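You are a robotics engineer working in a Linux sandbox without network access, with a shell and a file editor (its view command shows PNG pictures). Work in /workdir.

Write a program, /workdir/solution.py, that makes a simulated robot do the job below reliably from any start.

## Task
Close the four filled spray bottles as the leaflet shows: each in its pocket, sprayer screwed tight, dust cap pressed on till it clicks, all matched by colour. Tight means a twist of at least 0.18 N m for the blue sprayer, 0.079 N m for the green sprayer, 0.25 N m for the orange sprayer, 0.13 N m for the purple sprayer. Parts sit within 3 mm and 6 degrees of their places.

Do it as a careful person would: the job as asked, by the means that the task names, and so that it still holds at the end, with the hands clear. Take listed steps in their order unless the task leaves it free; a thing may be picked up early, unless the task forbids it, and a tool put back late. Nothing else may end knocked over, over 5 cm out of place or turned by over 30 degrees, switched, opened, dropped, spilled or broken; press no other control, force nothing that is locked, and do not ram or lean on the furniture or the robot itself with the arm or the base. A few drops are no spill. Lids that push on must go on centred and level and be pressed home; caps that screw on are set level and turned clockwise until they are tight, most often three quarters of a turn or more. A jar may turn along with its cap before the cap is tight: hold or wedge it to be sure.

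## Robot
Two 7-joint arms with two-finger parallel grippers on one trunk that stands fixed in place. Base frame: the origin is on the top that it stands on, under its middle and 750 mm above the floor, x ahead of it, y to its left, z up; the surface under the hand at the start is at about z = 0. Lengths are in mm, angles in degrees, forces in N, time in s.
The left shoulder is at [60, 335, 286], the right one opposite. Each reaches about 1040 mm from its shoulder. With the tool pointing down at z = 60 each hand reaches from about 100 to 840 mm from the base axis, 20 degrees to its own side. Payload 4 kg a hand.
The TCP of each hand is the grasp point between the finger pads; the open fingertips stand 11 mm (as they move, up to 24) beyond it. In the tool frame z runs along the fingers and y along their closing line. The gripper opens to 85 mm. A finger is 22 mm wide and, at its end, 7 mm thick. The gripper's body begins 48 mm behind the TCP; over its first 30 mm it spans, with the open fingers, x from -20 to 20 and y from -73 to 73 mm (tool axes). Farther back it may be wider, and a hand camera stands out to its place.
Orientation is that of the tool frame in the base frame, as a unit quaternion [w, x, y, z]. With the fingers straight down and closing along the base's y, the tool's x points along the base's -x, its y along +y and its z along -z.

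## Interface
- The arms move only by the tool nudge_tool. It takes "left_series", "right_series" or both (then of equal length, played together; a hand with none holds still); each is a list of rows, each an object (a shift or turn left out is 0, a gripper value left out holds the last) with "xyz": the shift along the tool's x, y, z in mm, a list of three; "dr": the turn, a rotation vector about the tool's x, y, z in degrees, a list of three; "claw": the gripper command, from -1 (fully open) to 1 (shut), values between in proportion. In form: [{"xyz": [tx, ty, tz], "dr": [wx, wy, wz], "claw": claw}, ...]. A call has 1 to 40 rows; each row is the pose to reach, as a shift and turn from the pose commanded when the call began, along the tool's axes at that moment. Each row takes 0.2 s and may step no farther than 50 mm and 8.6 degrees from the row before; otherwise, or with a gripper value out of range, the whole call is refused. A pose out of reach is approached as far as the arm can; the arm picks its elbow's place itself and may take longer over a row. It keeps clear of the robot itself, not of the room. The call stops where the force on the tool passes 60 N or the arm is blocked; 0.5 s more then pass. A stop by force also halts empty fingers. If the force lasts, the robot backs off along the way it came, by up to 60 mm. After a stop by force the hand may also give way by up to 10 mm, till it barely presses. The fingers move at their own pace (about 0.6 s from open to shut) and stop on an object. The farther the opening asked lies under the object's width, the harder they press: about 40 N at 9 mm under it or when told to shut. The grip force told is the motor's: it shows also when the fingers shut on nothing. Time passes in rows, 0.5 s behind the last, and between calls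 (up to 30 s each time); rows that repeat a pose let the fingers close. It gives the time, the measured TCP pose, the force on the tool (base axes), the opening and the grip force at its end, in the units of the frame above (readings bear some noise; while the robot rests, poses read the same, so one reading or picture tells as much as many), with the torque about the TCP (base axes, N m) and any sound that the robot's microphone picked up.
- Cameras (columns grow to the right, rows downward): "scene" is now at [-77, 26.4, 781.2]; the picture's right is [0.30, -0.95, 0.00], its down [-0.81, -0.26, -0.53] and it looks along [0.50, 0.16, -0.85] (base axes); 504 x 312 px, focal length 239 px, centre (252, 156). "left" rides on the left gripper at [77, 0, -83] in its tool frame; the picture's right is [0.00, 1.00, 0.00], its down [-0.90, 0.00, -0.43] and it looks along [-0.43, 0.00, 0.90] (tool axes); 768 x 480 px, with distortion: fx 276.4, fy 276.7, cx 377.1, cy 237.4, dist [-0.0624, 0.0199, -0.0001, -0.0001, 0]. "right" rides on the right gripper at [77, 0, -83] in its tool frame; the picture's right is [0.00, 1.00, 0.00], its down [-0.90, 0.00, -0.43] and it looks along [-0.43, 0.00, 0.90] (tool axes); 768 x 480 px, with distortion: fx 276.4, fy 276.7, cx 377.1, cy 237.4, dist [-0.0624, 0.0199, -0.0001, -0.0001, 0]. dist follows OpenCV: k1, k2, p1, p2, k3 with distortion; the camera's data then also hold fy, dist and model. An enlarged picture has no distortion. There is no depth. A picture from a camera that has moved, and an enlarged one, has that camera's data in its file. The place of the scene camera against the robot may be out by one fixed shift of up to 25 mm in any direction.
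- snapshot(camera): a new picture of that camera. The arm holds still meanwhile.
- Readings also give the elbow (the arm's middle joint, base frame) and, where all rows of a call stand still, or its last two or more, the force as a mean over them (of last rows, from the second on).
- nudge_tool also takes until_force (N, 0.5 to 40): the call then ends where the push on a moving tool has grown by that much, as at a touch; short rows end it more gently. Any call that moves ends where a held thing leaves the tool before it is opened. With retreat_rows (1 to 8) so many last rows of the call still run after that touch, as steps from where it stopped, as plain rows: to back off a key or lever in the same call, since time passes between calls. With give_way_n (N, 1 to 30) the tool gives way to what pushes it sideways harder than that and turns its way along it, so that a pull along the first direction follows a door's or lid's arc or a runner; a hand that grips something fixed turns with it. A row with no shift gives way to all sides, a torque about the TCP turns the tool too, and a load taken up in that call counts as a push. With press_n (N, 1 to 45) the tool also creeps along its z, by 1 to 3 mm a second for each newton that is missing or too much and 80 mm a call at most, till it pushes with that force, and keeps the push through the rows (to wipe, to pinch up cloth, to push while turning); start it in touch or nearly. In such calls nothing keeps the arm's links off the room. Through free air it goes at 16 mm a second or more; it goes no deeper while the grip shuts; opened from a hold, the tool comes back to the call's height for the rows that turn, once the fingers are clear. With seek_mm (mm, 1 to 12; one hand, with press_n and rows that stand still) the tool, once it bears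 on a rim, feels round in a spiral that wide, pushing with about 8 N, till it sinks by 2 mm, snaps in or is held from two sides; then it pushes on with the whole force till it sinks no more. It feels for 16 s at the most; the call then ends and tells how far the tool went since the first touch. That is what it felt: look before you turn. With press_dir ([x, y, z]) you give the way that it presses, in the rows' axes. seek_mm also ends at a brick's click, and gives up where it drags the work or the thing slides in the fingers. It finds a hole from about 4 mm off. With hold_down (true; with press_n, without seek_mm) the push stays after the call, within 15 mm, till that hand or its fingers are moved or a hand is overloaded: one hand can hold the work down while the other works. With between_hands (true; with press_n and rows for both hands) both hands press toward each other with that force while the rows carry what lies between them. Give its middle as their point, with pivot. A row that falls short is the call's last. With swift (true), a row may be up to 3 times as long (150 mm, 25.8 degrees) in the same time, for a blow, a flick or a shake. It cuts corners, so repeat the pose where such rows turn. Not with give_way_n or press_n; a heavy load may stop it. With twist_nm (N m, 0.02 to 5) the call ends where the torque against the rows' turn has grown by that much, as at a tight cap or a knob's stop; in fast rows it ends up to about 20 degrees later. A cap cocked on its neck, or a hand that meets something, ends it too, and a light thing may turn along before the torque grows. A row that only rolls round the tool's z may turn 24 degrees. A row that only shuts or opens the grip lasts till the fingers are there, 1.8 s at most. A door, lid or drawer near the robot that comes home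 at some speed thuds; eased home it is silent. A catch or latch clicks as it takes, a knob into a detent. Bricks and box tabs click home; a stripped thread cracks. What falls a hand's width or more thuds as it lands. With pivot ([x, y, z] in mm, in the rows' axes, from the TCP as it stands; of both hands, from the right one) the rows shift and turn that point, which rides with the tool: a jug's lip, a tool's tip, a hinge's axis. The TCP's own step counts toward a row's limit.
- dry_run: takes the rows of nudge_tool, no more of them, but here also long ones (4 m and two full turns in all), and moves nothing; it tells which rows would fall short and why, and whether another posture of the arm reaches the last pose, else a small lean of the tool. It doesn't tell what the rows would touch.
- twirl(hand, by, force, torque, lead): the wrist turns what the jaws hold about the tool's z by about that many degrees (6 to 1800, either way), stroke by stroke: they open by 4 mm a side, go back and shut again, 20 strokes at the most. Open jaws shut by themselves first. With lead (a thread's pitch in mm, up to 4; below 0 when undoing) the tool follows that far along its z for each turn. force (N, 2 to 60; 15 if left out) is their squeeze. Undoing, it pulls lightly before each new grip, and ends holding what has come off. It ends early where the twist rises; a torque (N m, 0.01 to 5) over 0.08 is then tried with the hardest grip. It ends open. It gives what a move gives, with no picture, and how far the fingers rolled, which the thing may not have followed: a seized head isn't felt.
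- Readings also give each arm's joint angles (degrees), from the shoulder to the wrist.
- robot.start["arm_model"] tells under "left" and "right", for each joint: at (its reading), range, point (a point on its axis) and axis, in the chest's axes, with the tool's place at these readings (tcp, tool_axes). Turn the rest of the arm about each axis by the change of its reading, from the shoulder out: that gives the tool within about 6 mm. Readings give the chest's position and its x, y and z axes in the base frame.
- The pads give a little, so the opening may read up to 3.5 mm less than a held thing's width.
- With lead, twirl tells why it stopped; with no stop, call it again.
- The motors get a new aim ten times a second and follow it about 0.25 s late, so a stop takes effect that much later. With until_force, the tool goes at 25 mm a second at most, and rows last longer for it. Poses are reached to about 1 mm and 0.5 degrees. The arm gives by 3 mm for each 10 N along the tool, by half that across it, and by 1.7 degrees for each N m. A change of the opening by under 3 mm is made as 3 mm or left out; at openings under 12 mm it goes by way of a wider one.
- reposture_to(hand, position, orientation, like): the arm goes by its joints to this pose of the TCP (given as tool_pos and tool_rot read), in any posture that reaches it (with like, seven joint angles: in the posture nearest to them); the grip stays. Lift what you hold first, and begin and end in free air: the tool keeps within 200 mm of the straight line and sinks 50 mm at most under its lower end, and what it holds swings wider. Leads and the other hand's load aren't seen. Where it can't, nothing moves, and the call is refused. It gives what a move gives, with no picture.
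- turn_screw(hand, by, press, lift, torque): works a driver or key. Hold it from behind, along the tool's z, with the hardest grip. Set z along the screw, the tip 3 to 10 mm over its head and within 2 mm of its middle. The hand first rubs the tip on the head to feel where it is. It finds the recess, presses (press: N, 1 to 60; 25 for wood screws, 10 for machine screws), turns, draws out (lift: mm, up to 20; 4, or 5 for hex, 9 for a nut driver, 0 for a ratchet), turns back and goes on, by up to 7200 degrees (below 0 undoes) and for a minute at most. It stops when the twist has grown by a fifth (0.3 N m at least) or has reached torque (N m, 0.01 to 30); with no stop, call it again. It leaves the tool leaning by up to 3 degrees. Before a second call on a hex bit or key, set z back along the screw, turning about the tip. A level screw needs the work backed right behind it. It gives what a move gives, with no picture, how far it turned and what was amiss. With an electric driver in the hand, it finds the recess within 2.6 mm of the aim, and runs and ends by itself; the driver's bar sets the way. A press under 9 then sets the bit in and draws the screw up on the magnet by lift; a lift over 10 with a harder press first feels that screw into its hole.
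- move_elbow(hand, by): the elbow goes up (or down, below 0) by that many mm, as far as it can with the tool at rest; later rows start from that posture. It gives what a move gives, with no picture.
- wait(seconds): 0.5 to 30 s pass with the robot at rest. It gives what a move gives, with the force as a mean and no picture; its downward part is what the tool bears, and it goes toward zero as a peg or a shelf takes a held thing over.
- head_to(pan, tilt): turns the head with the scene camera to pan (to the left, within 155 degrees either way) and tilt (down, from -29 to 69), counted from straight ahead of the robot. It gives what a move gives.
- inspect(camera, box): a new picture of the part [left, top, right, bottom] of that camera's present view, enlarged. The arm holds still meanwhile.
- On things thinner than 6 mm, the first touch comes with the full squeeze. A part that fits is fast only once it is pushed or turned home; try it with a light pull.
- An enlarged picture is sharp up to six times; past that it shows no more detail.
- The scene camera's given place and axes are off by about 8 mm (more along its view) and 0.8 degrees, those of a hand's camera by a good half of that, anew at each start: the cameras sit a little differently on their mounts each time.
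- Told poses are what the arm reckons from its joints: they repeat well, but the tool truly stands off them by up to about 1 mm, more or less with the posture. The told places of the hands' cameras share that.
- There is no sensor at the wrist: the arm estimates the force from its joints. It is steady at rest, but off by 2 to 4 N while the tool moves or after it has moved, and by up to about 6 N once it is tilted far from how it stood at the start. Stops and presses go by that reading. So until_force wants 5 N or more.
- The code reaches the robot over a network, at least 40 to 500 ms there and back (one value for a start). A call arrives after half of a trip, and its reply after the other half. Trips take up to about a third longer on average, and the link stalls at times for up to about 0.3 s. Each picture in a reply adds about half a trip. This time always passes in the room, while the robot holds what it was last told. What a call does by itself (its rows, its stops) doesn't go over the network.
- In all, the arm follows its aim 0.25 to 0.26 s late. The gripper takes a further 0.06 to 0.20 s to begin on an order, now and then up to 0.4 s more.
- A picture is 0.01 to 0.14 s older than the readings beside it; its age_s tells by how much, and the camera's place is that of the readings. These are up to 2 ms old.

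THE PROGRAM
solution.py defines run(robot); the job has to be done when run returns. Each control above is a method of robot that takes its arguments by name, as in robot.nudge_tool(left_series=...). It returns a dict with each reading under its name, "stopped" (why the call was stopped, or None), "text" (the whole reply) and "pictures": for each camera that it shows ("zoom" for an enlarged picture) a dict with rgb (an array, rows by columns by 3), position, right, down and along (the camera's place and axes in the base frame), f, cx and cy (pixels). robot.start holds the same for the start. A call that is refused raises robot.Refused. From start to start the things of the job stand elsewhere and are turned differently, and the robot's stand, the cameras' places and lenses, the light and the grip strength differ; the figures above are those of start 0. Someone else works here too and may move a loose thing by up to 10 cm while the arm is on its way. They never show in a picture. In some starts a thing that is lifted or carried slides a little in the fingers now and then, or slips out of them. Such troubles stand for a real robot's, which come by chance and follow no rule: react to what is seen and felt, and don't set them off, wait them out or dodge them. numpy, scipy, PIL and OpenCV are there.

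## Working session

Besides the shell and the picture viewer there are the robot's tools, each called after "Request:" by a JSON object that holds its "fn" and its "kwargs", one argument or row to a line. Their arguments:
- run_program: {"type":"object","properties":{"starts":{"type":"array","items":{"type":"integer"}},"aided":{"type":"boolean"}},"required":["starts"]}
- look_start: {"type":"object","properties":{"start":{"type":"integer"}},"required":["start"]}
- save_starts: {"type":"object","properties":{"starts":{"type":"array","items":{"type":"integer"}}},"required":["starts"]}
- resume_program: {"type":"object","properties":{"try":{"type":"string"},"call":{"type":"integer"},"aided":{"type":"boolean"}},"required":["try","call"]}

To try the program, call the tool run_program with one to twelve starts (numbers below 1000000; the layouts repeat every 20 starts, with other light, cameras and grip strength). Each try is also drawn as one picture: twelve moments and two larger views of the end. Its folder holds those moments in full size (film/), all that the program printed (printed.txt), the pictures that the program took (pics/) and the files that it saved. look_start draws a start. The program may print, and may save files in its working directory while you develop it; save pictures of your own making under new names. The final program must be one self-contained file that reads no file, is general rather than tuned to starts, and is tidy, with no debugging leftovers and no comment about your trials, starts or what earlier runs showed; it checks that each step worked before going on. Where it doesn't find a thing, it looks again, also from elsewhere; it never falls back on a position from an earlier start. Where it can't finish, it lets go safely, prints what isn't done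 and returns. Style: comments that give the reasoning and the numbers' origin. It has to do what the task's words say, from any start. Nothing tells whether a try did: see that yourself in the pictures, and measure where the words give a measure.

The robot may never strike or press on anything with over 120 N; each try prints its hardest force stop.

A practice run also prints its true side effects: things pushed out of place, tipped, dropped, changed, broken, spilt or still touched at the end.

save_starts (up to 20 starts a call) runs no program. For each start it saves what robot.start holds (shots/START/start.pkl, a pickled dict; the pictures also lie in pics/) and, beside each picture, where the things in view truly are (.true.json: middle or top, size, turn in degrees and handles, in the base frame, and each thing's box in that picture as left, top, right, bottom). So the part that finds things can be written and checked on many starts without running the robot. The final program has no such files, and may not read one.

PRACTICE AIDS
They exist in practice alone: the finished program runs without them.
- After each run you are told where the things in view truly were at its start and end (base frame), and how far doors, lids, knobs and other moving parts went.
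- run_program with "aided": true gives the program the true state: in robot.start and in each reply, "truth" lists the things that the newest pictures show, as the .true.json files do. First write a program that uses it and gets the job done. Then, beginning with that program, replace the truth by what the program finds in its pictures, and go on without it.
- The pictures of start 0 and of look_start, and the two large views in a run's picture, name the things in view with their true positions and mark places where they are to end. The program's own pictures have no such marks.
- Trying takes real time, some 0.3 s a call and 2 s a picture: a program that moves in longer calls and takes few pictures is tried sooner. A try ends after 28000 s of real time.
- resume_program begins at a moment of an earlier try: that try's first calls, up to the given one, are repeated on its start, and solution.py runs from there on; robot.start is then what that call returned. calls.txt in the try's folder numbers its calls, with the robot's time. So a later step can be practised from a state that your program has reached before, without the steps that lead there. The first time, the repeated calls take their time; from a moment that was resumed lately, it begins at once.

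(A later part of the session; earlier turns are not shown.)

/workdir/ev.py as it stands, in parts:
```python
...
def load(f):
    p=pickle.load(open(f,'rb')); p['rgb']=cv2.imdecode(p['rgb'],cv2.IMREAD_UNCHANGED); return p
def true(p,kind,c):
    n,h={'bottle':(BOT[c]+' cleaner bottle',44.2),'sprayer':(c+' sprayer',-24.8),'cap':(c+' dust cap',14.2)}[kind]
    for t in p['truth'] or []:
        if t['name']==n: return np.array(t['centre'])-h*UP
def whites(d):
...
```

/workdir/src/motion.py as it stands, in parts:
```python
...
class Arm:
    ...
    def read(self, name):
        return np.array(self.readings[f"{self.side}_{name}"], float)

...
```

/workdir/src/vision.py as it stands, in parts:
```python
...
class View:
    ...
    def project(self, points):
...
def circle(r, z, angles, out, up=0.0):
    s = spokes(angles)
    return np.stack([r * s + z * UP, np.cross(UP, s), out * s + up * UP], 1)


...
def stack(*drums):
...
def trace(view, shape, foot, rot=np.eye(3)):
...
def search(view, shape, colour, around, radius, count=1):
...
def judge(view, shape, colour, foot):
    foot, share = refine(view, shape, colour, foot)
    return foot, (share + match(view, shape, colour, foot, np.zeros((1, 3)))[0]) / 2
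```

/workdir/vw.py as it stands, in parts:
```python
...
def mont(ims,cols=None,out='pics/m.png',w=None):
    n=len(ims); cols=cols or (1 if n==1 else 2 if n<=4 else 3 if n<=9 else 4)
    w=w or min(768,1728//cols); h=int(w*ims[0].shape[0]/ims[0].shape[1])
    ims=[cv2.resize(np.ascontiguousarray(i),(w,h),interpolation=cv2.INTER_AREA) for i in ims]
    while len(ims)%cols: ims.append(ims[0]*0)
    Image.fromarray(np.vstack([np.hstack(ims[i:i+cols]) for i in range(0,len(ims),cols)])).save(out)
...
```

```bash
cd /workdir; cat ev.py ev2.py vw.py sub.py mock.py src/x_drop.py; ls runs | tail -30; ls runs/022_start0 | head -120
```

```text
import glob,sys,re,pickle,numpy as np,cv2
exec(open('src/motion.py').read()); exec(open('src/vision.py').read())
np.set_printoptions(suppress=True,precision=2,linewidth=200)
BOT={'blue':'fresh','green':'mint','orange':'orange','purple':'lavender'}
def load(f):
    p=pickle.load(open(f,'rb')); p['rgb']=cv2.imdecode(p['rgb'],cv2.IMREAD_UNCHANGED); return p
def true(p,kind,c):
    n,h={'bottle':(BOT[c]+' cleaner bottle',44.2),'sprayer':(c+' sprayer',-24.8),'cap':(c+' dust cap',14.2)}[kind]
    for t in p['truth'] or []:
        if t['name']==n: return np.array(t['centre'])-h*UP
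def whites(d):
    out={}
    for f in sorted(glob.glob(d+'/*calib.pkl')):
        p=load(f); v=View(p,p['tool'][1],np.zeros(6))
        b=[t for t in p['truth'] if t['name']=='capping block']
        if not b: continue
        uv=v.project(at(b[0]['centre'],30)+np.mgrid[-8:9:4,-8:9:4,:1].reshape(3,-1).T).round().astype(int)
        out.setdefault(p['side'],[]).append(np.median(v.rgb[uv[:,1],uv[:,0]],0))
    return out
if __name__=='__main__':
    for d in sorted(glob.glob('runs/02[12]_*')):
        w=whites(d); print(d[5:],*[(s[0],np.median(x,0).round().astype(int).tolist(),np.array(x).mean(1).round().astype(int).tolist()) for s,x in w.items()])
exec(open('ev.py').read().split("if __name__")[0])
import collections
from multiprocessing import Pool
def one(d):
    W={s:np.median(x,0) for s,x in whites(d).items()}; res=[]
    for f in sorted(glob.glob(d+'/*.pkl')):
        m=re.search(r'\d+_(survey_bottle|hover_bottle|seated|near_sprayer)_?(\w*)\.pkl',f)
        if not m: continue
        p=load(f)
        for c in ([m.group(2)] if m.group(2) else BOT):
            t=true(p,'bottle',c)
            if t is None: continue
            q=[]
            for wb in (0,1):
                pp=dict(p); pp['rgb']=p['rgb']*(165/W[p['side']] if wb else 1)
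                v=View(pp,p['tool'][1],p['mount']); foot,qq=judge(v,band,c,t); q.append(qq)
            _,uv,n,mg=trace(v,band,foot); px=(uv-mg*n).round().astype(int); ok=(px>=0).all(1)&(px<(768,480)).all(1)
            if not ok.any(): continue
            r,g,b=np.median(v.rgb[px[ok,1],px[ok,0]],0); ch=(r-(g+b)/2)+0.866j*(g-b)
            res.append((f[5:],m.group(1),c,*q,abs(ch),np.degrees(np.angle(ch))%360))
    return res
with Pool(2) as P: R=sum(P.map(one,sorted(glob.glob('runs/02[12]_*'))),[])
for k in ('survey_bottle','hover_bottle','seated','near_sprayer'):
    for c in BOT:
        a=np.array([r[3:] for r in R if r[1]==k and r[2]==c])
        print(k,c,len(a),'raw',np.percentile(a[:,0],[0,10,50]),'wb',np.percentile(a[:,1],[0,10,50]),'chroma',np.percentile(a[:,2],[0,10,50]).round(),'hue',np.percentile(a[:,3],[2,50,98]).round())
for r in R:
    if r[4]<0.72 and r[1]!='survey_bottle': print(r[0],np.round(r[3:],2))
import sys,pickle,glob,numpy as np,cv2
from PIL import Image
def load(f):
    p=pickle.load(open(f,'rb')); p['rgb']=cv2.imdecode(p['rgb'],cv2.IMREAD_UNCHANGED); return p
def mont(ims,cols=None,out='pics/m.png',w=None):
    n=len(ims); cols=cols or (1 if n==1 else 2 if n<=4 else 3 if n<=9 else 4)
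    w=w or min(768,1728//cols); h=int(w*ims[0].shape[0]/ims[0].shape[1])
    ims=[cv2.resize(np.ascontiguousarray(i),(w,h),interpolation=cv2.INTER_AREA) for i in ims]
    while len(ims)%cols: ims.append(ims[0]*0)
    Image.fromarray(np.vstack([np.hstack(ims[i:i+cols]) for i in range(0,len(ims),cols)])).save(out)
if __name__=='__main__':
    fs=[f for a in sys.argv[1:] for f in sorted(glob.glob(a))]; print(fs)
    mont([load(f)['rgb'][::-1,::-1] for f in fs])
def sub(path, old, new):
    s=open(path).read()
    assert s.count(old)==1, (path, s.count(old), old)
    open(path,'w').write(s.replace(old,new))
def between(path, start, end, new):
    s=open(path).read(); a=s.index(start); b=s.index(end,a)
    open(path,'w').write(s[:a]+new+s[b:])
"""Kinematic stand-in for the robot with faked vision: only catches coding errors in the control flow."""
import sys, os, random, tempfile, numpy as np
src=open('/workdir/solution.py').read(); os.chdir(tempfile.mkdtemp())
G={}; exec(compile(src,'solution.py','exec'),G); globals().update({k:v for k,v in G.items() if not k.startswith('__')})
class R:
    class Refused(Exception): pass
    def __init__(s,seed,p):
        s.rnd=random.Random(seed); s.p=p; s.t=0; s.n=0
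        s.pose={'left':[np.array([385.,494,370]),frame(180)],'right':[np.array([373.,51,268]),frame(180)]}
        s.w={'left':85.,'right':85.}; s.F={'left':0.,'right':0.}; s.hold={'left':None,'right':None}
        bx=s.rnd.choice([230,300]); by=s.rnd.choice([200,270])
        s.pk={c:np.array([bx+i*37.5,by+j*37.5,30.]) for c,(i,j) in zip(COLOURS,((1,1),(1,-1),(-1,1),(-1,-1)))}
        s.obj={}
        for k,c in enumerate(COLOURS):
            s.obj['bottle',c]=np.array([bx-5+98*(k%2),by-170-60*(k//2),4.]); s.obj['sprayer',c]=np.array([bx-30+50*k,by+150,82.]); s.obj['cap',c]=np.array([bx-30+50*k,by+200,82.])
        s.start=s.reply()
    def reply(s,stop=None,text=''):
        d={'stopped':stop,'text':text,'time':s.t}
        for h,(p,r) in s.pose.items():
            j7=wrap(bearing(r[:,0])-bearing(p-SHOULDER[h]))*(1 if h=='right' else -1)
            d.update({h+'_tool_pos':p.round(1),h+'_tool_rot':np.roll(Rotation.from_matrix(r).as_quat(),1),h+'_grip_width':s.w[h],h+'_gripper_force':0,h+'_force':np.array([0,0,s.F[h]]),h+'_wrist_torque':np.array([0,0,s.F[h]*0.009*s.rnd.uniform(.6,1.6)]),h+'_joint angles':[0]*6+[j7],h+'_elbow':SHOULDER[h]+(0,s.rnd.uniform(-90,90),400)})
        return d
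    def move_elbow(s,hand,by): s.t+=2; return s.reply()
    def wait(s,seconds): return s.reply()
    def snapshot(s,camera): return {}
    def nudge_tool(s,left_series=None,right_series=None,until_force=None,press_n=None,pivot=None):
        h='left' if left_series else 'right'; rows=left_series or right_series; s.n+=1; s.t+=0.8+0.2*len(rows)
        assert 1<=len(rows)<=40,len(rows)
        p0,r0=s.pose[h]; pv=np.array(pivot or (0,0,0.)); text=''; s.F[h]=0
        for row in rows:
            r=r0@Rotation.from_rotvec(row.get('dr',[0,0,0]),degrees=True).as_matrix(); p=p0+r0@(np.array(row.get('xyz',[0,0,0.]))+pv)-r@pv
            pp,pr=s.pose[h]; d=Rotation.from_matrix(pr.T@r).as_rotvec(degrees=True)
            assert np.linalg.norm(p-pp)<=50 and np.linalg.norm(d)<=(24 if np.abs(d[:2]).max()<1e-3 and np.linalg.norm(p-pp)<1e-3 and not any(row.get("xyz",[0])) and pivot is None else 8.6),(row,d,p-pp)
            s.pose[h]=[p,r]
            if s.hold[h]:
                key,off=s.hold[h]; f=p+r@off
                if s.rnd.random()<s.p/150: s.hold[h]=None; s.w[h]=SQUEEZE[key[0]]; s.obj[key]=s.home; return s.reply('the held thing left the tool')
                near=span(f,s.pk[key[1]])<9
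                low={'bottle':8,'sprayer':88.7,'cap':102}[key[0]] if near else s.home[2]
                if near and until_force and s.rnd.random()<s.p: low={'bottle':27,'sprayer':96.5,'cap':126}[key[0]]
                s.obj[key]=f
                if until_force and f[2]<low: s.pose[h][0]=p+(low-f[2])*UP; s.obj[key]=at(f,low); return s.reply('changed by as much as was asked')
            if 'claw' in row:
                w=(1-row['claw'])*42.5; s.w[h]=w
                if s.hold[h] and w>SIZE[s.hold[h][0][0]]: s.hold[h]=None
                if len(rows)==1:
                    for key,f in s.obj.items():
                        tip=p+TIP*r[:,2]
                        if span(f,tip)<6 and 0<tip[2]-f[2]<(50 if key[0]=='bottle' else 22) and w<SIZE[key[0]]:
                            if w==0: s.w[h]=16.5
                            else: s.w[h]=SIZE[key[0]]; s.hold[h]=(key,r.T@(f-p)); s.home=f.copy()
        if press_n:
            s.F[h]=press_n
            if press_n>15 and s.rnd.random()>s.p: text='heard: snap'
        return s.reply(None,text)
for seed in range(int(sys.argv[1])):
    rb=R(seed,0 if seed==0 else 0.3 if seed%2 else 0.1); J=G['Job']
    J.look=lambda s,arm,name=0:None
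    J.find_rings=lambda s,v,a,r:{c:p.copy() for c,p in rb.pk.items()}
    J.calibrate=lambda s,arm:arm.go(at(s.block,195),-80,0)
    J.find_pocket=lambda s,v,c:rb.pk[c].copy()
    def find(s,v,k,c,a,r):
        f=rb.obj[k,c]
        return None if span(f,a)>r+10 or abs(f[2]-a[2])>5 or rb.rnd.random()<rb.p/3 else at(f,a[2])
    J.find=find; G["Load"].measure=lambda s,v,lifted=0:None
    if 'mock_patch' in G: G['mock_patch'](J,rb)
    G['run'](rb); print('seed',seed,'t',round(rb.t),'calls',rb.n,[round(f[2]) for f in rb.obj.values()])


def run(robot):
    job = Job(robot)
    rnd = np.random.default_rng(int(abs(robot.start["left_tool_pos"][0]) * 1000 + abs(robot.start["right_tool_pos"][1]) * 10))
    job.find_block()
    arm = job.use(job.left)
    job.calibrate(arm)
    order = {kind: job.survey_rack(kind, COLOURS) for kind in ("cap", "sprayer")}
    for kind in ("sprayer", "cap"):
        for colour in order[kind]:
            try:
                if (kind, colour) not in job.place:
                    continue
                load, heading = job.take_from_rack(kind, colour, 3.5 if kind == "sprayer" else 10.0, 90.0)
                start, phase = load.foot, rnd.choice(5, p=[0.25, 0.3, 0.15, 0.15, 0.15])
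                if kind == "sprayer":
                    path = [start + 35 * UP, start + rnd.uniform(55, 78) * UP - 3.5 * toward(job.row - 90.0), at(start, 218.0),
                            at((start + job.pocket[colour]) / 2, 218.0), at(job.pocket[colour] + rnd.uniform(-30, 30, 3), 218.0)]
                else:
                    path = [start + 35 * UP, at(start, 150.0), at(0.8 * start + 0.2 * job.pocket[colour], 155.0),
                            at((start + job.pocket[colour]) / 2, 160.0), at(job.pocket[colour] + rnd.uniform(-30, 30, 3), 170.0)]
                for p in path[:phase + 1]:
                    load.carry(p, step=18.0, hold=0)
                where = load.foot
                arm.grip(SIZE[kind] + 3.0)
                job.load = None
                arm.go(at(arm.pos + (25, 0, 0), max(arm.pos[2], 235.0)), None, None, width=85.0, hold=2)
                job.look(arm, f"dropped_{kind}_{colour}")
                arm.go(at(arm.pos + (20, -60, 0), 240.0), -50.0, 0.0, hold=2)
                job.look(arm, f"dropped_{kind}_{colour}")
                note("DROP", kind, colour, phase, where.round(), TRUE.get(colour + (" sprayer" if kind == "sprayer" else " dust cap")))
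            except Setback as why:
                note("SETBACK", kind, colour, why)
                job.load = None
                with suppress(Setback):
                    job.let_go()
021_start11
021_start12
021_start13
021_start14
021_start18
021_start2
021_start4
021_start6
021_start7
021_start9
022_start0
022_start14
022_start15
022_start16
022_start17
022_start19
022_start27
022_start3
022_start33
022_start38
022_start5
022_start8
023_start0
023_start12
023_start15
023_start17
023_start2
023_start4
023_start7
023_start9
001_survey.pkl
002_calib.pkl
003_calib.pkl
004_calib.pkl
005_calib.pkl
006_calib.pkl
007_calib.pkl
008_calib.pkl
009_calib.pkl
010_survey_bottle.pkl
011_hover_bottle_blue.pkl
012_gripped_bottle_blue.pkl
013_lifted_bottle_blue.pkl
014_over_bottle_blue.pkl
015_seated_blue.pkl
016_hover_bottle_orange.pkl
017_gripped_bottle_orange.pkl
018_lifted_bottle_orange.pkl
019_over_bottle_orange.pkl
020_seated_orange.pkl
021_hover_bottle_green.pkl
022_gripped_bottle_green.pkl
023_lifted_bottle_green.pkl
024_over_bottle_green.pkl
025_seated_green.pkl
026_hover_bottle_purple.pkl
027_gripped_bottle_purple.pkl
028_lifted_bottle_purple.pkl
029_over_bottle_purple.pkl
030_seated_purple.pkl
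031_survey_sprayer.pkl
032_hover_sprayer_green.pkl
033_gripped_sprayer_green.pkl
034_over_sprayer_green.pkl
035_near_sprayer_green.pkl
036_set_green.pkl
037_hover_sprayer_purple.pkl
038_gripped_sprayer_purple.pkl
039_over_sprayer_purple.pkl
040_near_sprayer_purple.pkl
041_set_purple.pkl
042_hover_sprayer_blue.pkl
043_gripped_sprayer_blue.pkl
044_over_sprayer_blue.pkl
045_near_sprayer_blue.pkl
046_set_blue.pkl
047_hover_sprayer_orange.pkl
048_gripped_sprayer_orange.pkl
049_over_sprayer_orange.pkl
050_near_sprayer_orange.pkl
051_set_orange.pkl
052_screw_green.pkl
058_screw_purple.pkl
062_screw_blue.pkl
066_screw_orange.pkl
101_setback.pkl
102_screw_orange.pkl
126_survey_cap.pkl
127_hover_cap_purple.pkl
128_gripped_cap_purple.pkl
129_over_cap_purple.pkl
130_capped_purple.pkl
131_setback.pkl
132_relocate_cap_purple.pkl
133_relocate_cap_purple.pkl
134_relocate_cap_purple.pkl
135_relocate_cap_purple.pkl
136_setback.pkl
137_relocate_cap_purple.pkl
138_relocate_cap_purple.pkl
139_relocate_cap_purple.pkl
140_relocate_cap_purple.pkl
141_setback.pkl
142_relocate_cap_purple.pkl
143_relocate_cap_purple.pkl
144_relocate_cap_purple.pkl
145_relocate_cap_purple.pkl
146_setback.pkl
147_hover_cap_orange.pkl
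148_gripped_cap_orange.pkl
149_over_cap_orange.pkl
150_capped_orange.pkl
151_setback.pkl
152_relocate_cap_orange.pkl
153_relocate_cap_orange.pkl
154_relocate_cap_orange.pkl
155_relocate_cap_orange.pkl
156_setback.pkl
157_relocate_cap_orange.pkl
158_relocate_cap_orange.pkl
159_relocate_cap_orange.pkl
160_relocate_cap_orange.pkl
161_setback.pkl
162_relocate_cap_orange.pkl
163_relocate_cap_orange.pkl
164_relocate_cap_orange.pkl
165_relocate_cap_orange.pkl
166_setback.pkl
167_hover_cap_green.pkl
168_gripped_cap_green.pkl
169_over_cap_green.pkl
170_capped_green.pkl
171_setback.pkl
172_relocate_cap_green.pkl
173_relocate_cap_green.pkl
174_relocate_cap_green.pkl
175_relocate_cap_green.pkl
176_setback.pkl
177_relocate_cap_green.pkl
178_relocate_cap_green.pkl
179_relocate_cap_green.pkl
180_relocate_cap_green.pkl
181_setback.pkl
182_relocate_cap_green.pkl
183_relocate_cap_green.pkl
184_relocate_cap_green.pkl
185_relocate_cap_green.pkl
186_setback.pkl
187_hover_cap_blue.pkl
188_gripped_cap_blue.pkl
```

```bash
cd /workdir; cat > ev3.py <<'E'
exec(open('ev.py').read().split("if __name__")[0])
from multiprocessing import Pool
def one(d):
    W={s:np.median(x,0) for s,x in whites(d).items()}; res=[]
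    for f in sorted(glob.glob(d+'/*.pkl')):
        m=re.search(r'\d+_(capped|over_cap|set|screw)_(\w*)\.pkl',f)
        if not m: continue
        p=load(f); c=m.group(2)
        t=true(p,'sprayer',c)
        if t is None: continue
        tc=true(p,'cap',c)
        v=View(p,p['tool'][1],p['mount'],165/W[p['side']])
        out=[]
        for sh in (capped,sprayer):
            s=search(v,sh,c,t,10)
            if not s: out+= [0,np.nan]; continue
            foot,q=judge(v,sh,c,s[0][1]); out+=[q,np.linalg.norm(foot-t)]
        res.append((f[5:],m.group(1),c,*out,t[2],np.nan if tc is None else tc[2]))
    return res
with Pool(2) as P: R=sum(P.map(one,sorted(glob.glob('runs/022_*'))),[])
for k in ('capped','over_cap','set','screw'):
    a=np.array([r[3:] for r in R if r[1]==k])
    print(k,len(a),'capped q',np.percentile(a[:,0],[0,10,50,90,100]),'err',np.nanpercentile(a[:,1],[50,100]),'sprayer q',np.percentile(a[:,2],[0,10,50,90,100]),'err',np.nanpercentile(a[:,3],[50,100]),'diff',np.percentile(a[:,0]-a[:,2],[0,10,50,90,100]))
for r in R:
    if r[1]=='capped' and (r[3]<0.75 or r[3]-r[5]<0.1): print(r[0],np.round(r[3:],2))
    if r[1]!='capped' and (r[5]<0.7 or r[3]-r[5]>-0.1): print(r[0],np.round(r[3:],2))
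E
python3 ev3.py
```

```text
capped 41 capped q [0.63 0.67 0.78 0.83 0.88] err [1.1  2.38] sprayer q [0.49 0.52 0.59 0.64 0.67] err [1.44 6.05] diff [0.03 0.07 0.17 0.31 0.34]
over_cap 86 capped q [0.46 0.52 0.75 0.88 0.9 ] err [1.32 7.49] sprayer q [0.43 0.48 0.56 0.93 0.98] err [1.13 8.36] diff [-0.49 -0.39  0.27  0.34  0.44]
set 45 capped q [0.39 0.52 0.55 0.58 0.59] err [0.88 7.49] sprayer q [0.81 0.86 0.91 0.96 0.97] err [0.85 2.12] diff [-0.58 -0.41 -0.36 -0.32 -0.29]
screw 68 capped q [0.42 0.46 0.53 0.58 0.6 ] err [2.12 8.03] sprayer q [0.79 0.85 0.93 0.97 0.99] err [1.27 2.47] diff [-0.52 -0.45 -0.39 -0.33 -0.27]
022_start0/170_capped_green.pkl [  0.69   1.43   0.51   4.15  84.8  101.8 ]
022_start14/178_over_cap_purple.pkl [  0.87   1.56   0.54   1.52 172.8  189.8 ]
022_start14/179_over_cap_purple.pkl [  0.88   1.49   0.54   1.47 173.8  190.8 ]
022_start14/180_over_cap_purple.pkl [  0.84   1.57   0.54   1.52 173.8  189.8 ]
022_start14/186_over_cap_purple.pkl [  0.87   1.12   0.43   6.36 172.8  189.8 ]
022_start14/187_over_cap_purple.pkl [  0.82   2.11   0.54   2.02 199.8  215.8 ]
022_start14/188_over_cap_purple.pkl [  0.75   1.86   0.54   1.   197.8  213.8 ]
022_start14/215_capped_green.pkl [  0.66   1.84   0.61   1.51  84.8  101.8 ]
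022_start15/284_over_cap_purple.pkl [  0.88   1.37   0.55   1.4  172.8  189.8 ]
022_start15/285_over_cap_purple.pkl [  0.87   1.53   0.56   1.55 172.8  188.8 ]
022_start15/286_over_cap_purple.pkl [  0.84   0.85   0.55   2.16 172.8  189.8 ]
022_start15/292_over_cap_purple.pkl [  0.87   0.91   0.46   5.69 172.8  188.8 ]
022_start15/293_over_cap_purple.pkl [  0.84   1.86   0.56   1.79 173.8  189.8 ]
022_start15/294_over_cap_purple.pkl [  0.88   1.09   0.46   5.95 172.8  189.8 ]
022_start15/300_over_cap_purple.pkl [  0.88   2.18   0.56   2.14 172.8  189.8 ]
022_start15/301_over_cap_purple.pkl [  0.88   1.67   0.55   1.65 197.8  214.8 ]
022_start15/302_over_cap_purple.pkl [  0.89   1.75   0.55   1.7  197.8  214.8 ]
022_start15/307_capped_green.pkl [  0.69   2.26   0.62   2.34  84.8  101.8 ]
022_start16/148_capped_purple.pkl [  0.75   1.02   0.62   1.02  84.8  101.8 ]
022_start16/191_capped_green.pkl [  0.64   2.38   0.6    0.79  84.8  101.8 ]
022_start17/202_over_cap_purple.pkl [  0.89   0.84   0.55   0.48 172.8  189.8 ]
022_start17/203_over_cap_purple.pkl [  0.9    1.44   0.56   1.26 173.8  189.8 ]
022_start17/204_over_cap_purple.pkl [  0.88   1.27   0.44   6.05 172.8  188.8 ]
022_start17/229_capped_green.pkl [  0.67   2.04   0.52   3.71  84.8  101.8 ]
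022_start19/141_over_cap_purple.pkl [  0.88   1.07   0.55   0.94 172.8  189.8 ]
022_start19/142_over_cap_purple.pkl [  0.85   2.14   0.55   1.13 196.8  213.8 ]
022_start19/143_over_cap_purple.pkl [  0.87   0.87   0.55   0.74 196.8  212.8 ]
022_start19/150_over_cap_purple.pkl [  0.88   0.65   0.55   0.57 172.8  189.8 ]
022_start19/151_over_cap_purple.pkl [  0.88   0.98   0.55   0.94 197.8  213.8 ]
022_start19/152_over_cap_purple.pkl [  0.86   0.12   0.54   0.15 197.8  213.8 ]
022_start19/159_over_cap_purple.pkl [  0.87   0.99   0.55   1.02 172.8  189.8 ]
022_start19/160_over_cap_purple.pkl [  0.86   0.64   0.49   4.29 197.8  213.8 ]
022_start19/161_over_cap_purple.pkl [  0.88   0.6    0.54   0.74 196.8  212.8 ]
022_start19/186_capped_green.pkl [  0.75   1.15   0.52   4.46  84.8  101.8 ]
022_start27/227_capped_green.pkl [  0.73   1.47   0.62   1.52  84.8  101.8 ]
022_start27/247_capped_blue.pkl [  0.77   0.98   0.67   0.7   84.8  101.8 ]
022_start27/254_over_cap_blue.pkl [  0.78   0.91   0.51   7.28 172.8  188.8 ]
022_start27/255_over_cap_blue.pkl [  0.77   0.31   0.48   5.76 172.8  188.8 ]
022_start27/256_over_cap_blue.pkl [  0.78   0.79   0.5    7.25 172.8  189.8 ]
022_start27/263_over_cap_blue.pkl [  0.78   1.48   0.47   6.67 172.8  188.8 ]
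022_start27/264_over_cap_blue.pkl [  0.78   1.44   0.46   6.63 172.8  188.8 ]
022_start27/265_over_cap_blue.pkl [  0.76   1.57   0.48   6.69 173.8  189.8 ]
022_start3/172_capped_orange.pkl [  0.74   0.79   0.61   0.67  84.8  101.8 ]
022_start3/192_capped_green.pkl [  0.73   0.49   0.61   0.51  84.8  101.8 ]
022_start33/138_capped_purple.pkl [  0.71   1.18   0.55   0.87  84.8  101.8 ]
022_start33/150_over_cap_purple.pkl [  0.87   0.5    0.55   0.6  172.8  189.8 ]
022_start33/151_over_cap_purple.pkl [  0.87   0.46   0.55   0.48 197.8  213.8 ]
022_start33/152_over_cap_purple.pkl [  0.9    1.58   0.56   0.04 196.8  213.8 ]
022_start33/162_capped_green.pkl [  0.73   1.27   0.62   0.98  84.8  101.8 ]
022_start33/194_over_cap_blue.pkl [  0.78   2.1    0.48   7.29 172.8  188.8 ]
022_start33/195_over_cap_blue.pkl [  0.74   2.     0.48   7.33 173.8  189.8 ]
022_start33/196_over_cap_blue.pkl [  0.76   2.02   0.49   7.27 173.8  189.8 ]
022_start33/203_over_cap_blue.pkl [  0.78   1.77   0.48   7.61 172.8  189.8 ]
022_start33/204_over_cap_blue.pkl [  0.78   0.8    0.48   7.15 173.8  189.8 ]
022_start33/205_over_cap_blue.pkl [  0.81   1.41   0.47   8.36 172.8  189.8 ]
022_start38/192_capped_orange.pkl [  0.63   1.35   0.59   1.44  84.8  101.8 ]
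022_start38/212_capped_green.pkl [  0.66   1.59   0.6    1.23  84.8  101.8 ]
022_start8/168_over_cap_purple.pkl [  0.87   0.49   0.53   0.44 172.8  188.8 ]
022_start8/169_over_cap_purple.pkl [  0.86   0.72   0.54   0.77 198.8  214.8 ]
022_start8/170_over_cap_purple.pkl [  0.87   0.71   0.54   0.75 199.8  215.8 ]
022_start8/175_capped_green.pkl [  0.69   0.6    0.59   0.56  84.8  101.8 ]
```

```bash
cd /workdir; cat > t3.py <<'E'
exec(open('ev.py').read().split("if __name__")[0])
from vw import mont
ims=[]
for f in ['022_start38/192_capped_orange','022_start16/191_capped_green','022_start14/215_capped_green','022_start0/130_capped_purple','022_start0/129_over_cap_purple','022_start27/247_capped_blue']:
    p=load('runs/'+f+'.pkl'); c=f.split('_')[-1]
    v=View(p,p['tool'][1],p['mount']); t=true(p,'sprayer',c)
    foot,q=judge(v,capped,c,t)
    _,uv,_,_=trace(v,capped,foot); m=uv.mean(0).astype(int); o=m-(80,80)
    im=cv2.resize(p['rgb'][o[1]:o[1]+160,o[0]:o[0]+160],None,fx=3.6,fy=3.6,interpolation=cv2.INTER_CUBIC)
    for u in (uv-o+.5)*3.6: cv2.circle(im,tuple(u.astype(int)),1,(255,0,0),-1)
    ims.append(im[::-1,::-1])
mont(ims,3,w=500)
E
python3 t3.py
```

```text
(no output)
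```

View /workdir/pics/m.png

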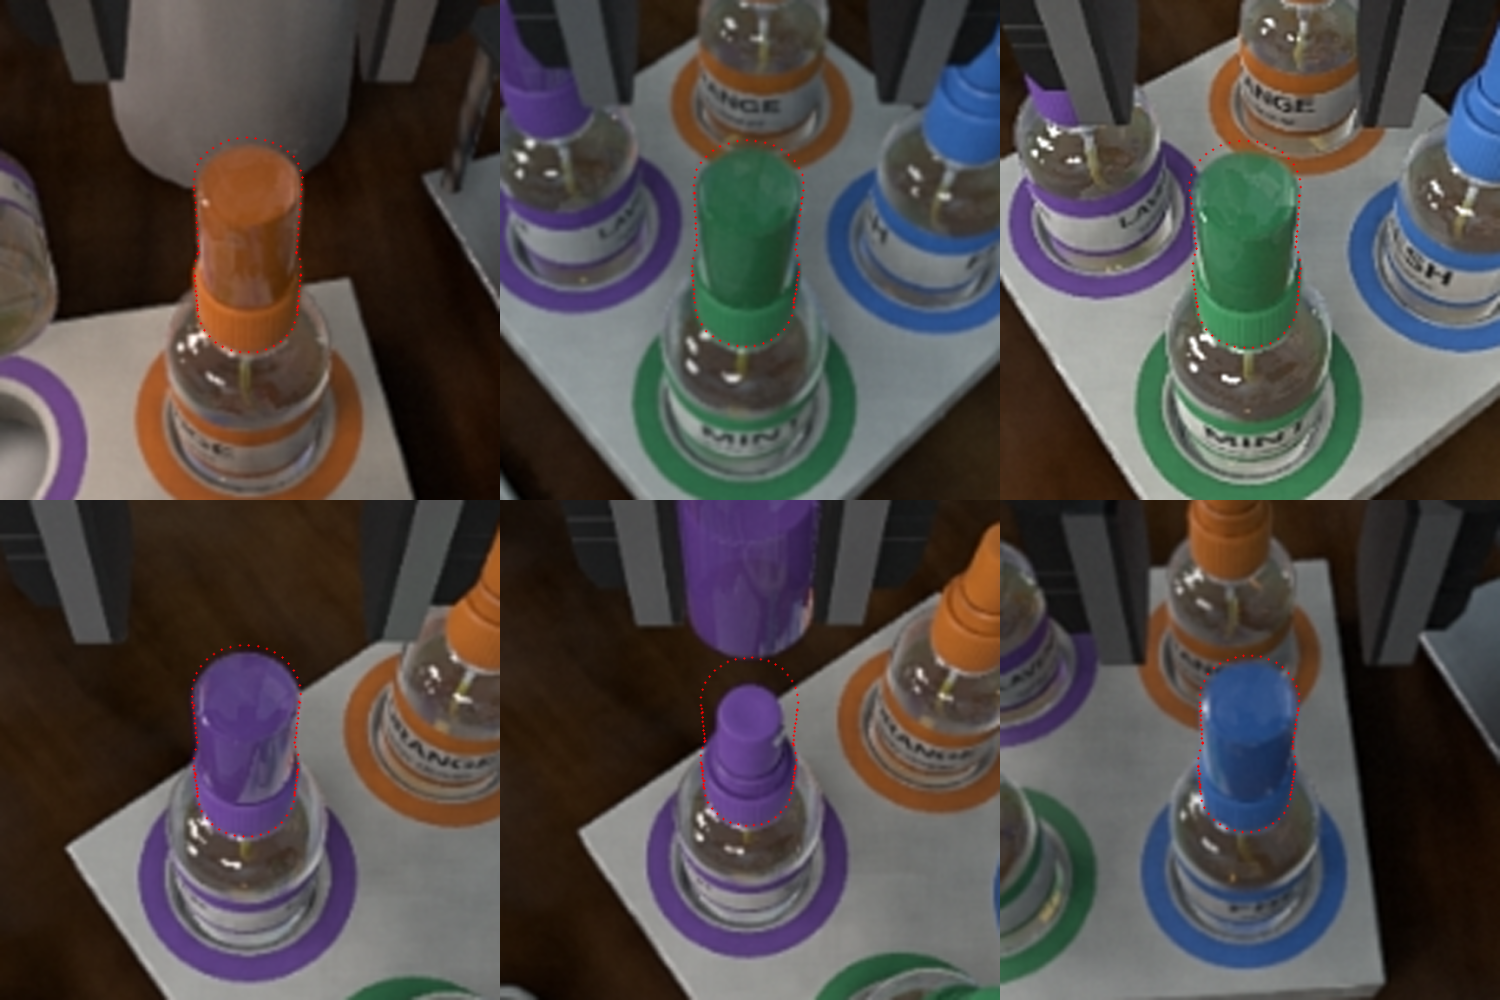

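```bash
cd /workdir; cat > ev3.py <<'E'
exec(open('ev.py').read().split("if __name__")[0])
from multiprocessing import Pool
V=[stack((11.0,0,16.0),(r,16.0,h)) for r,h in ((9.75,45),(9.75,44),(9.75,43.3),(9.75,42.6),(9.4,44),(9.4,43.3))]
def one(d):
    W={s:np.median(x,0) for s,x in whites(d).items()}; res=[]
    for f in sorted(glob.glob(d+'/*.pkl')):
        m=re.search(r'\d+_(capped|set)_(\w*)\.pkl',f)
        if not m: continue
        p=load(f); c=m.group(2)
        t=true(p,'sprayer',c)
        if t is None: continue
        v=View(p,p['tool'][1],p['mount'],165/W[p['side']])
        res.append((f[5:],m.group(1),c,*[judge(v,sh,c,t)[1] for sh in V]))
    return res
with Pool(2) as P: R=sum(P.map(one,sorted(glob.glob('runs/022_*'))),[])
for k in ('capped','set'):
    a=np.array([r[3:] for r in R if r[1]==k])
    print(k); print(np.percentile(a,[0,10,50,90,100],axis=0))
E
python3 ev3.py; grep -h DROP runs/023_*/log.txt | grep sprayer | sed 's/foot_top_z.*//' | cut -c1-150
```

```text
capped
[[0.63 0.66 0.71 0.71 0.72 0.76]
 [0.69 0.72 0.76 0.79 0.8  0.84]
 [0.79 0.81 0.86 0.88 0.9  0.92]
 [0.83 0.86 0.92 0.93 0.95 0.97]
 [0.88 0.89 0.97 0.98 0.99 0.99]]
set
[[0.5  0.5  0.5  0.52 0.53 0.53]
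 [0.52 0.52 0.52 0.53 0.54 0.54]
 [0.55 0.55 0.54 0.55 0.57 0.57]
 [0.58 0.58 0.58 0.59 0.6  0.6 ]
 [0.59 0.59 0.59 0.6  0.62 0.62]]
DROP sprayer green 4 [329. 162. 218.] {'centre': [310.0, 218.0, 41.0], 'yaw': -159.0, 'tilt': 90, '
DROP sprayer purple 4 [259. 164. 217.] {'centre': [267.0, 293.0, 55.0], 'yaw': 59.0, 'tilt': 129, '
DROP sprayer blue 4 [329. 261. 218.] {'centre': [326.0, 293.0, 32.0], 'yaw': 128.0, 'tilt': 107, '
DROP sprayer orange 1 [257. 370. 150.] {'centre': [257.0, 370.0, 57.0], 'yaw': -80.0, 'tilt': 0, '
DROP sprayer green 3 [375. 298. 218.] {'centre': [379.0, 318.0, 25.0], 'yaw': 14.0, 'tilt': 106, '
DROP sprayer purple 0 [361. 415. 117.] {'centre': [362.0, 416.0, 57.0], 'yaw': -94.0, 'tilt': 0, '
DROP sprayer blue 2 [311. 418. 218.] {'centre': [315.0, 414.0, 78.0], 'yaw': -133.0, 'tilt': 58, '
DROP sprayer orange 1 [262. 424. 143.] {'centre': [262.0, 427.0, 57.0], 'yaw': -93.0, 'tilt': 0, '
DROP sprayer green 1 [419. 384. 152.] {'centre': [418.0, 384.0, 57.0], 'yaw': -86.0, 'tilt': 0, '
DROP sprayer purple 0 [370. 377. 117.] {'centre': [371.0, 377.0, 57.0], 'yaw': -86.0, 'tilt': 0, '
DROP sprayer blue 2 [320. 372. 219.] {'centre': [321.0, 369.0, 57.0], 'yaw': -87.0, 'tilt': 0, '
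DROP sprayer orange 4 [250. 263. 218.] {'centre': [269.0, 296.0, 31.0], 'yaw': 55.0, 'tilt': 106, '
DROP sprayer green 0 [396. 399. 117.] {'centre': [400.0, 395.0, 57.0], 'yaw': -92.0, 'tilt': 0, '
DROP sprayer purple 2 [346. 402. 218.] {'centre': [351.0, 401.0, 57.0], 'yaw': -87.0, 'tilt': 0, '
DROP sprayer blue 0 [297. 407. 117.] {'centre': [296.0, 408.0, 57.0], 'yaw': -94.0, 'tilt': 0, '
DROP sprayer orange 0 [246. 410. 117.] {'centre': [246.0, 411.0, 57.0], 'yaw': -95.0, 'tilt': 0, '
DROP sprayer green 4 [336. 173. 217.] {'centre': [573.0, 211.0, 11.0], 'yaw': 9.0, 'tilt': 90, '
DROP sprayer purple 2 [364. 393. 218.] {'centre': [365.0, 389.0, 82.0], 'yaw': -57.0, 'tilt': 69, '
DROP sprayer blue 0 [314. 387. 117.] {'centre': [319.0, 388.0, 57.0], 'yaw': -83.0, 'tilt': 0, '
DROP sprayer orange 1 [265. 385. 155.] {'centre': [258.0, 373.0, 59.0], 'yaw': -110.0, 'tilt': 16, '
DROP sprayer green 2 [359. 468. 218.] {'centre': [363.0, 466.0, 57.0], 'yaw': -82.0, 'tilt': 0, '
DROP sprayer purple 1 [309. 467. 154.] {'centre': [304.0, 468.0, 57.0], 'yaw': -88.0, 'tilt': 0, '
DROP sprayer blue 1 [257. 463. 151.] {'centre': [258.0, 462.0, 57.0], 'yaw': -84.0, 'tilt': 0, '
DROP sprayer orange 1 [209. 458. 138.] {'centre': [208.0, 452.0, 83.0], 'yaw': -56.0, 'tilt': 68, '
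DROP sprayer green 1 [404. 473. 142.] {'centre': [404.0, 474.0, 57.0], 'yaw': -72.0, 'tilt': 0, '
DROP sprayer purple 3 [311. 343. 218.] {'centre': [363.0, 377.0, 11.0], 'yaw': 68.0, 'tilt': 90, '
DROP sprayer blue 2 [310. 439. 218.] {'centre': [206.0, 653.0, 11.0], 'yaw': 81.0, 'tilt': 90, '
DROP sprayer orange 3 [264. 365. 218.] {'centre': [251.0, 406.0, 23.0], 'yaw': -41.0, 'tilt': 78, '
DROP sprayer green 3 [367. 334. 218.] {'centre': [520.0, 306.0, 11.0], 'yaw': -5.0, 'tilt': 90, '
DROP sprayer purple 0 [345. 443. 117.] {'centre': [346.0, 444.0, 57.0], 'yaw': -98.0, 'tilt': 0, '
DROP sprayer blue 0 [296. 449. 117.] {'centre': [297.0, 450.0, 57.0], 'yaw': -98.0, 'tilt': 0, '
DROP sprayer orange 2 [248. 456. 218.] {'centre': [246.0, 446.0, 71.0], 'yaw': -99.0, 'tilt': 41, '
```

```bash
cd /workdir; grep -n -B3 "SETBACK.*\(left the tool\|slipped\)" runs/0[12]*/log.txt | cut -c1-260 | head -60
```

```text
runs/022_start27/log.txt-135-PIC 27 gripped_bottle_purple
runs/022_start27/log.txt-136-INHAND bottle purple False 0.0 0.95 [0.  0.6 0. ] err [ 0.2 -1.2  0.2]
runs/022_start27/log.txt-137-  [212] r n5  [422.4, 34.3, 104.1] h90 l0 j [54, 40, 14, 89, -10, 52, 54] F [0.2, 0.2, -0.6] Tz -0.1 w 29.5 0.1 ey -116 ['stopped in row 5 (right hand): the held thing left the tool; the commanded pose is now the measured one']
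runs/022_start27/log.txt:138:SETBACK the {} bottle into its pocket purple stopped in row 5 (right hand): the held thing left the tool; the commanded pose is now the measured one
--
runs/022_start27/log.txt-230-INHAND sprayer purple False 0.0 0.67 [-1.2 -0.3  0. ] err [-1.   0.9  0.2]
runs/022_start27/log.txt-231-  [330] l n3  [358.7, 456.5, 144.3] h19 l-0 j [-29, 16, -7, 122, 3, 41, 1] F [0.4, -0.9, -0.6] Tz -0.01 w 22.0 44.3 ey 392 
runs/022_start27/log.txt-232-  [332] l n5  [357.2, 458.4, 188.7] h19 l-0 j [-30, 11, -7, 118, 2, 50, 3] F [-0.4, 0.5, -0.4] Tz 0.01 w 9.5 0.1 ey 376 ['stopped in row 5 (left hand): the held thing left the tool; the commanded pose is now the measured one']
runs/022_start27/log.txt:233:SETBACK the {} sprayer onto its bottle purple stopped in row 5 (left hand): the held thing left the tool; the commanded pose is now the measured one
--
runs/022_start38/log.txt-876-INHAND cap purple False 0.0 0.0 [0. 0. 0.] err [-19.8  -2.4 -19.8]
runs/022_start38/log.txt-877-  [910] l n5  [186.4, 231.8, 184.6] h8 l12 j [-1, -2, -25, 136, -8, 56, -27] F [-0.4, -0.1, -0.2] Tz -0.42 w 16.8 18.3 ey 336 
runs/022_start38/log.txt-878-  [912] l n8  [204.3, 231.9, 204.6] h-36 l12 j [4, 0, -29, 129, 0, 63, 2] F [-0.4, -0.2, 0.0] Tz -0.05 w 14.4 0.1 ey 336 ['stopped in row 8 (left hand): the held thing left the tool; the commanded pose is now the measured one']
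runs/022_start38/log.txt:879:SETBACK the {} cap pressed on purple stopped in row 8 (left hand): the held thing left the tool; the commanded pose is now the measured one
```

```bash
cd /workdir; python3 - <<'E'
exec(open('ev.py').read().split("if __name__")[0])
from vw import mont
ims=[]
fs=sorted(glob.glob('runs/023_*/*dropped_sprayer*.pkl'))+sorted(glob.glob('runs/022_start27/*relocate_sprayer*.pkl'))[:4]
for f in fs:
    p=load(f); c=f.split('_')[-1][:-4]
    t=[t for t in p['truth'] if t['name']==c+' sprayer']
    if not t or not (10<t[0]['tilt']<72): continue
    t=t[0]; v=View(p,p['tool'][1],p['mount'])
    m=v.project(np.array(t['centre'],float)+(0,0,20)).astype(int)
    P=np.pad(p['rgb'],((100,100),(100,100),(0,0)))
    im=P[m[1]+20:m[1]+180,m[0]+20:m[0]+180]
    print(f,t['centre'],t['tilt'],m)
    if im.shape[:2]==(160,160): ims.append(cv2.resize(im[::-1,::-1],None,fx=3,fy=3,interpolation=cv2.INTER_CUBIC))
mont(ims,5,w=340)
E
```

```text
runs/023_start12/018_dropped_sprayer_blue.pkl [315.0, 414.0, 78.0] 58 [377 231]
runs/023_start12/019_dropped_sprayer_blue.pkl [315.0, 414.0, 78.0] 58 [369 278]
runs/023_start2/014_dropped_sprayer_purple.pkl [365.0, 389.0, 82.0] 69 [383 234]
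runs/023_start2/015_dropped_sprayer_purple.pkl [365.0, 389.0, 82.0] 69 [378 279]
runs/023_start2/022_dropped_sprayer_orange.pkl [258.0, 373.0, 59.0] 16 [388 232]
runs/023_start2/023_dropped_sprayer_orange.pkl [258.0, 373.0, 59.0] 16 [389 266]
runs/023_start4/022_dropped_sprayer_orange.pkl [208.0, 452.0, 83.0] 68 [376 206]
runs/023_start4/023_dropped_sprayer_orange.pkl [208.0, 452.0, 83.0] 68 [374 276]
runs/023_start9/022_dropped_sprayer_orange.pkl [246.0, 446.0, 71.0] 41 [386 214]
runs/023_start9/023_dropped_sprayer_orange.pkl [246.0, 446.0, 71.0] 41 [377 268]
runs/022_start27/045_relocate_sprayer_purple.pkl [343.0, 463.0, 64.0] 34 [358 224]
runs/022_start27/046_relocate_sprayer_purple.pkl [343.0, 463.0, 64.0] 34 [350 260]
runs/022_start27/047_relocate_sprayer_purple.pkl [343.0, 463.0, 64.0] 34 [379 265]
runs/022_start27/048_relocate_sprayer_purple.pkl [343.0, 463.0, 64.0] 34 [301 299]
```

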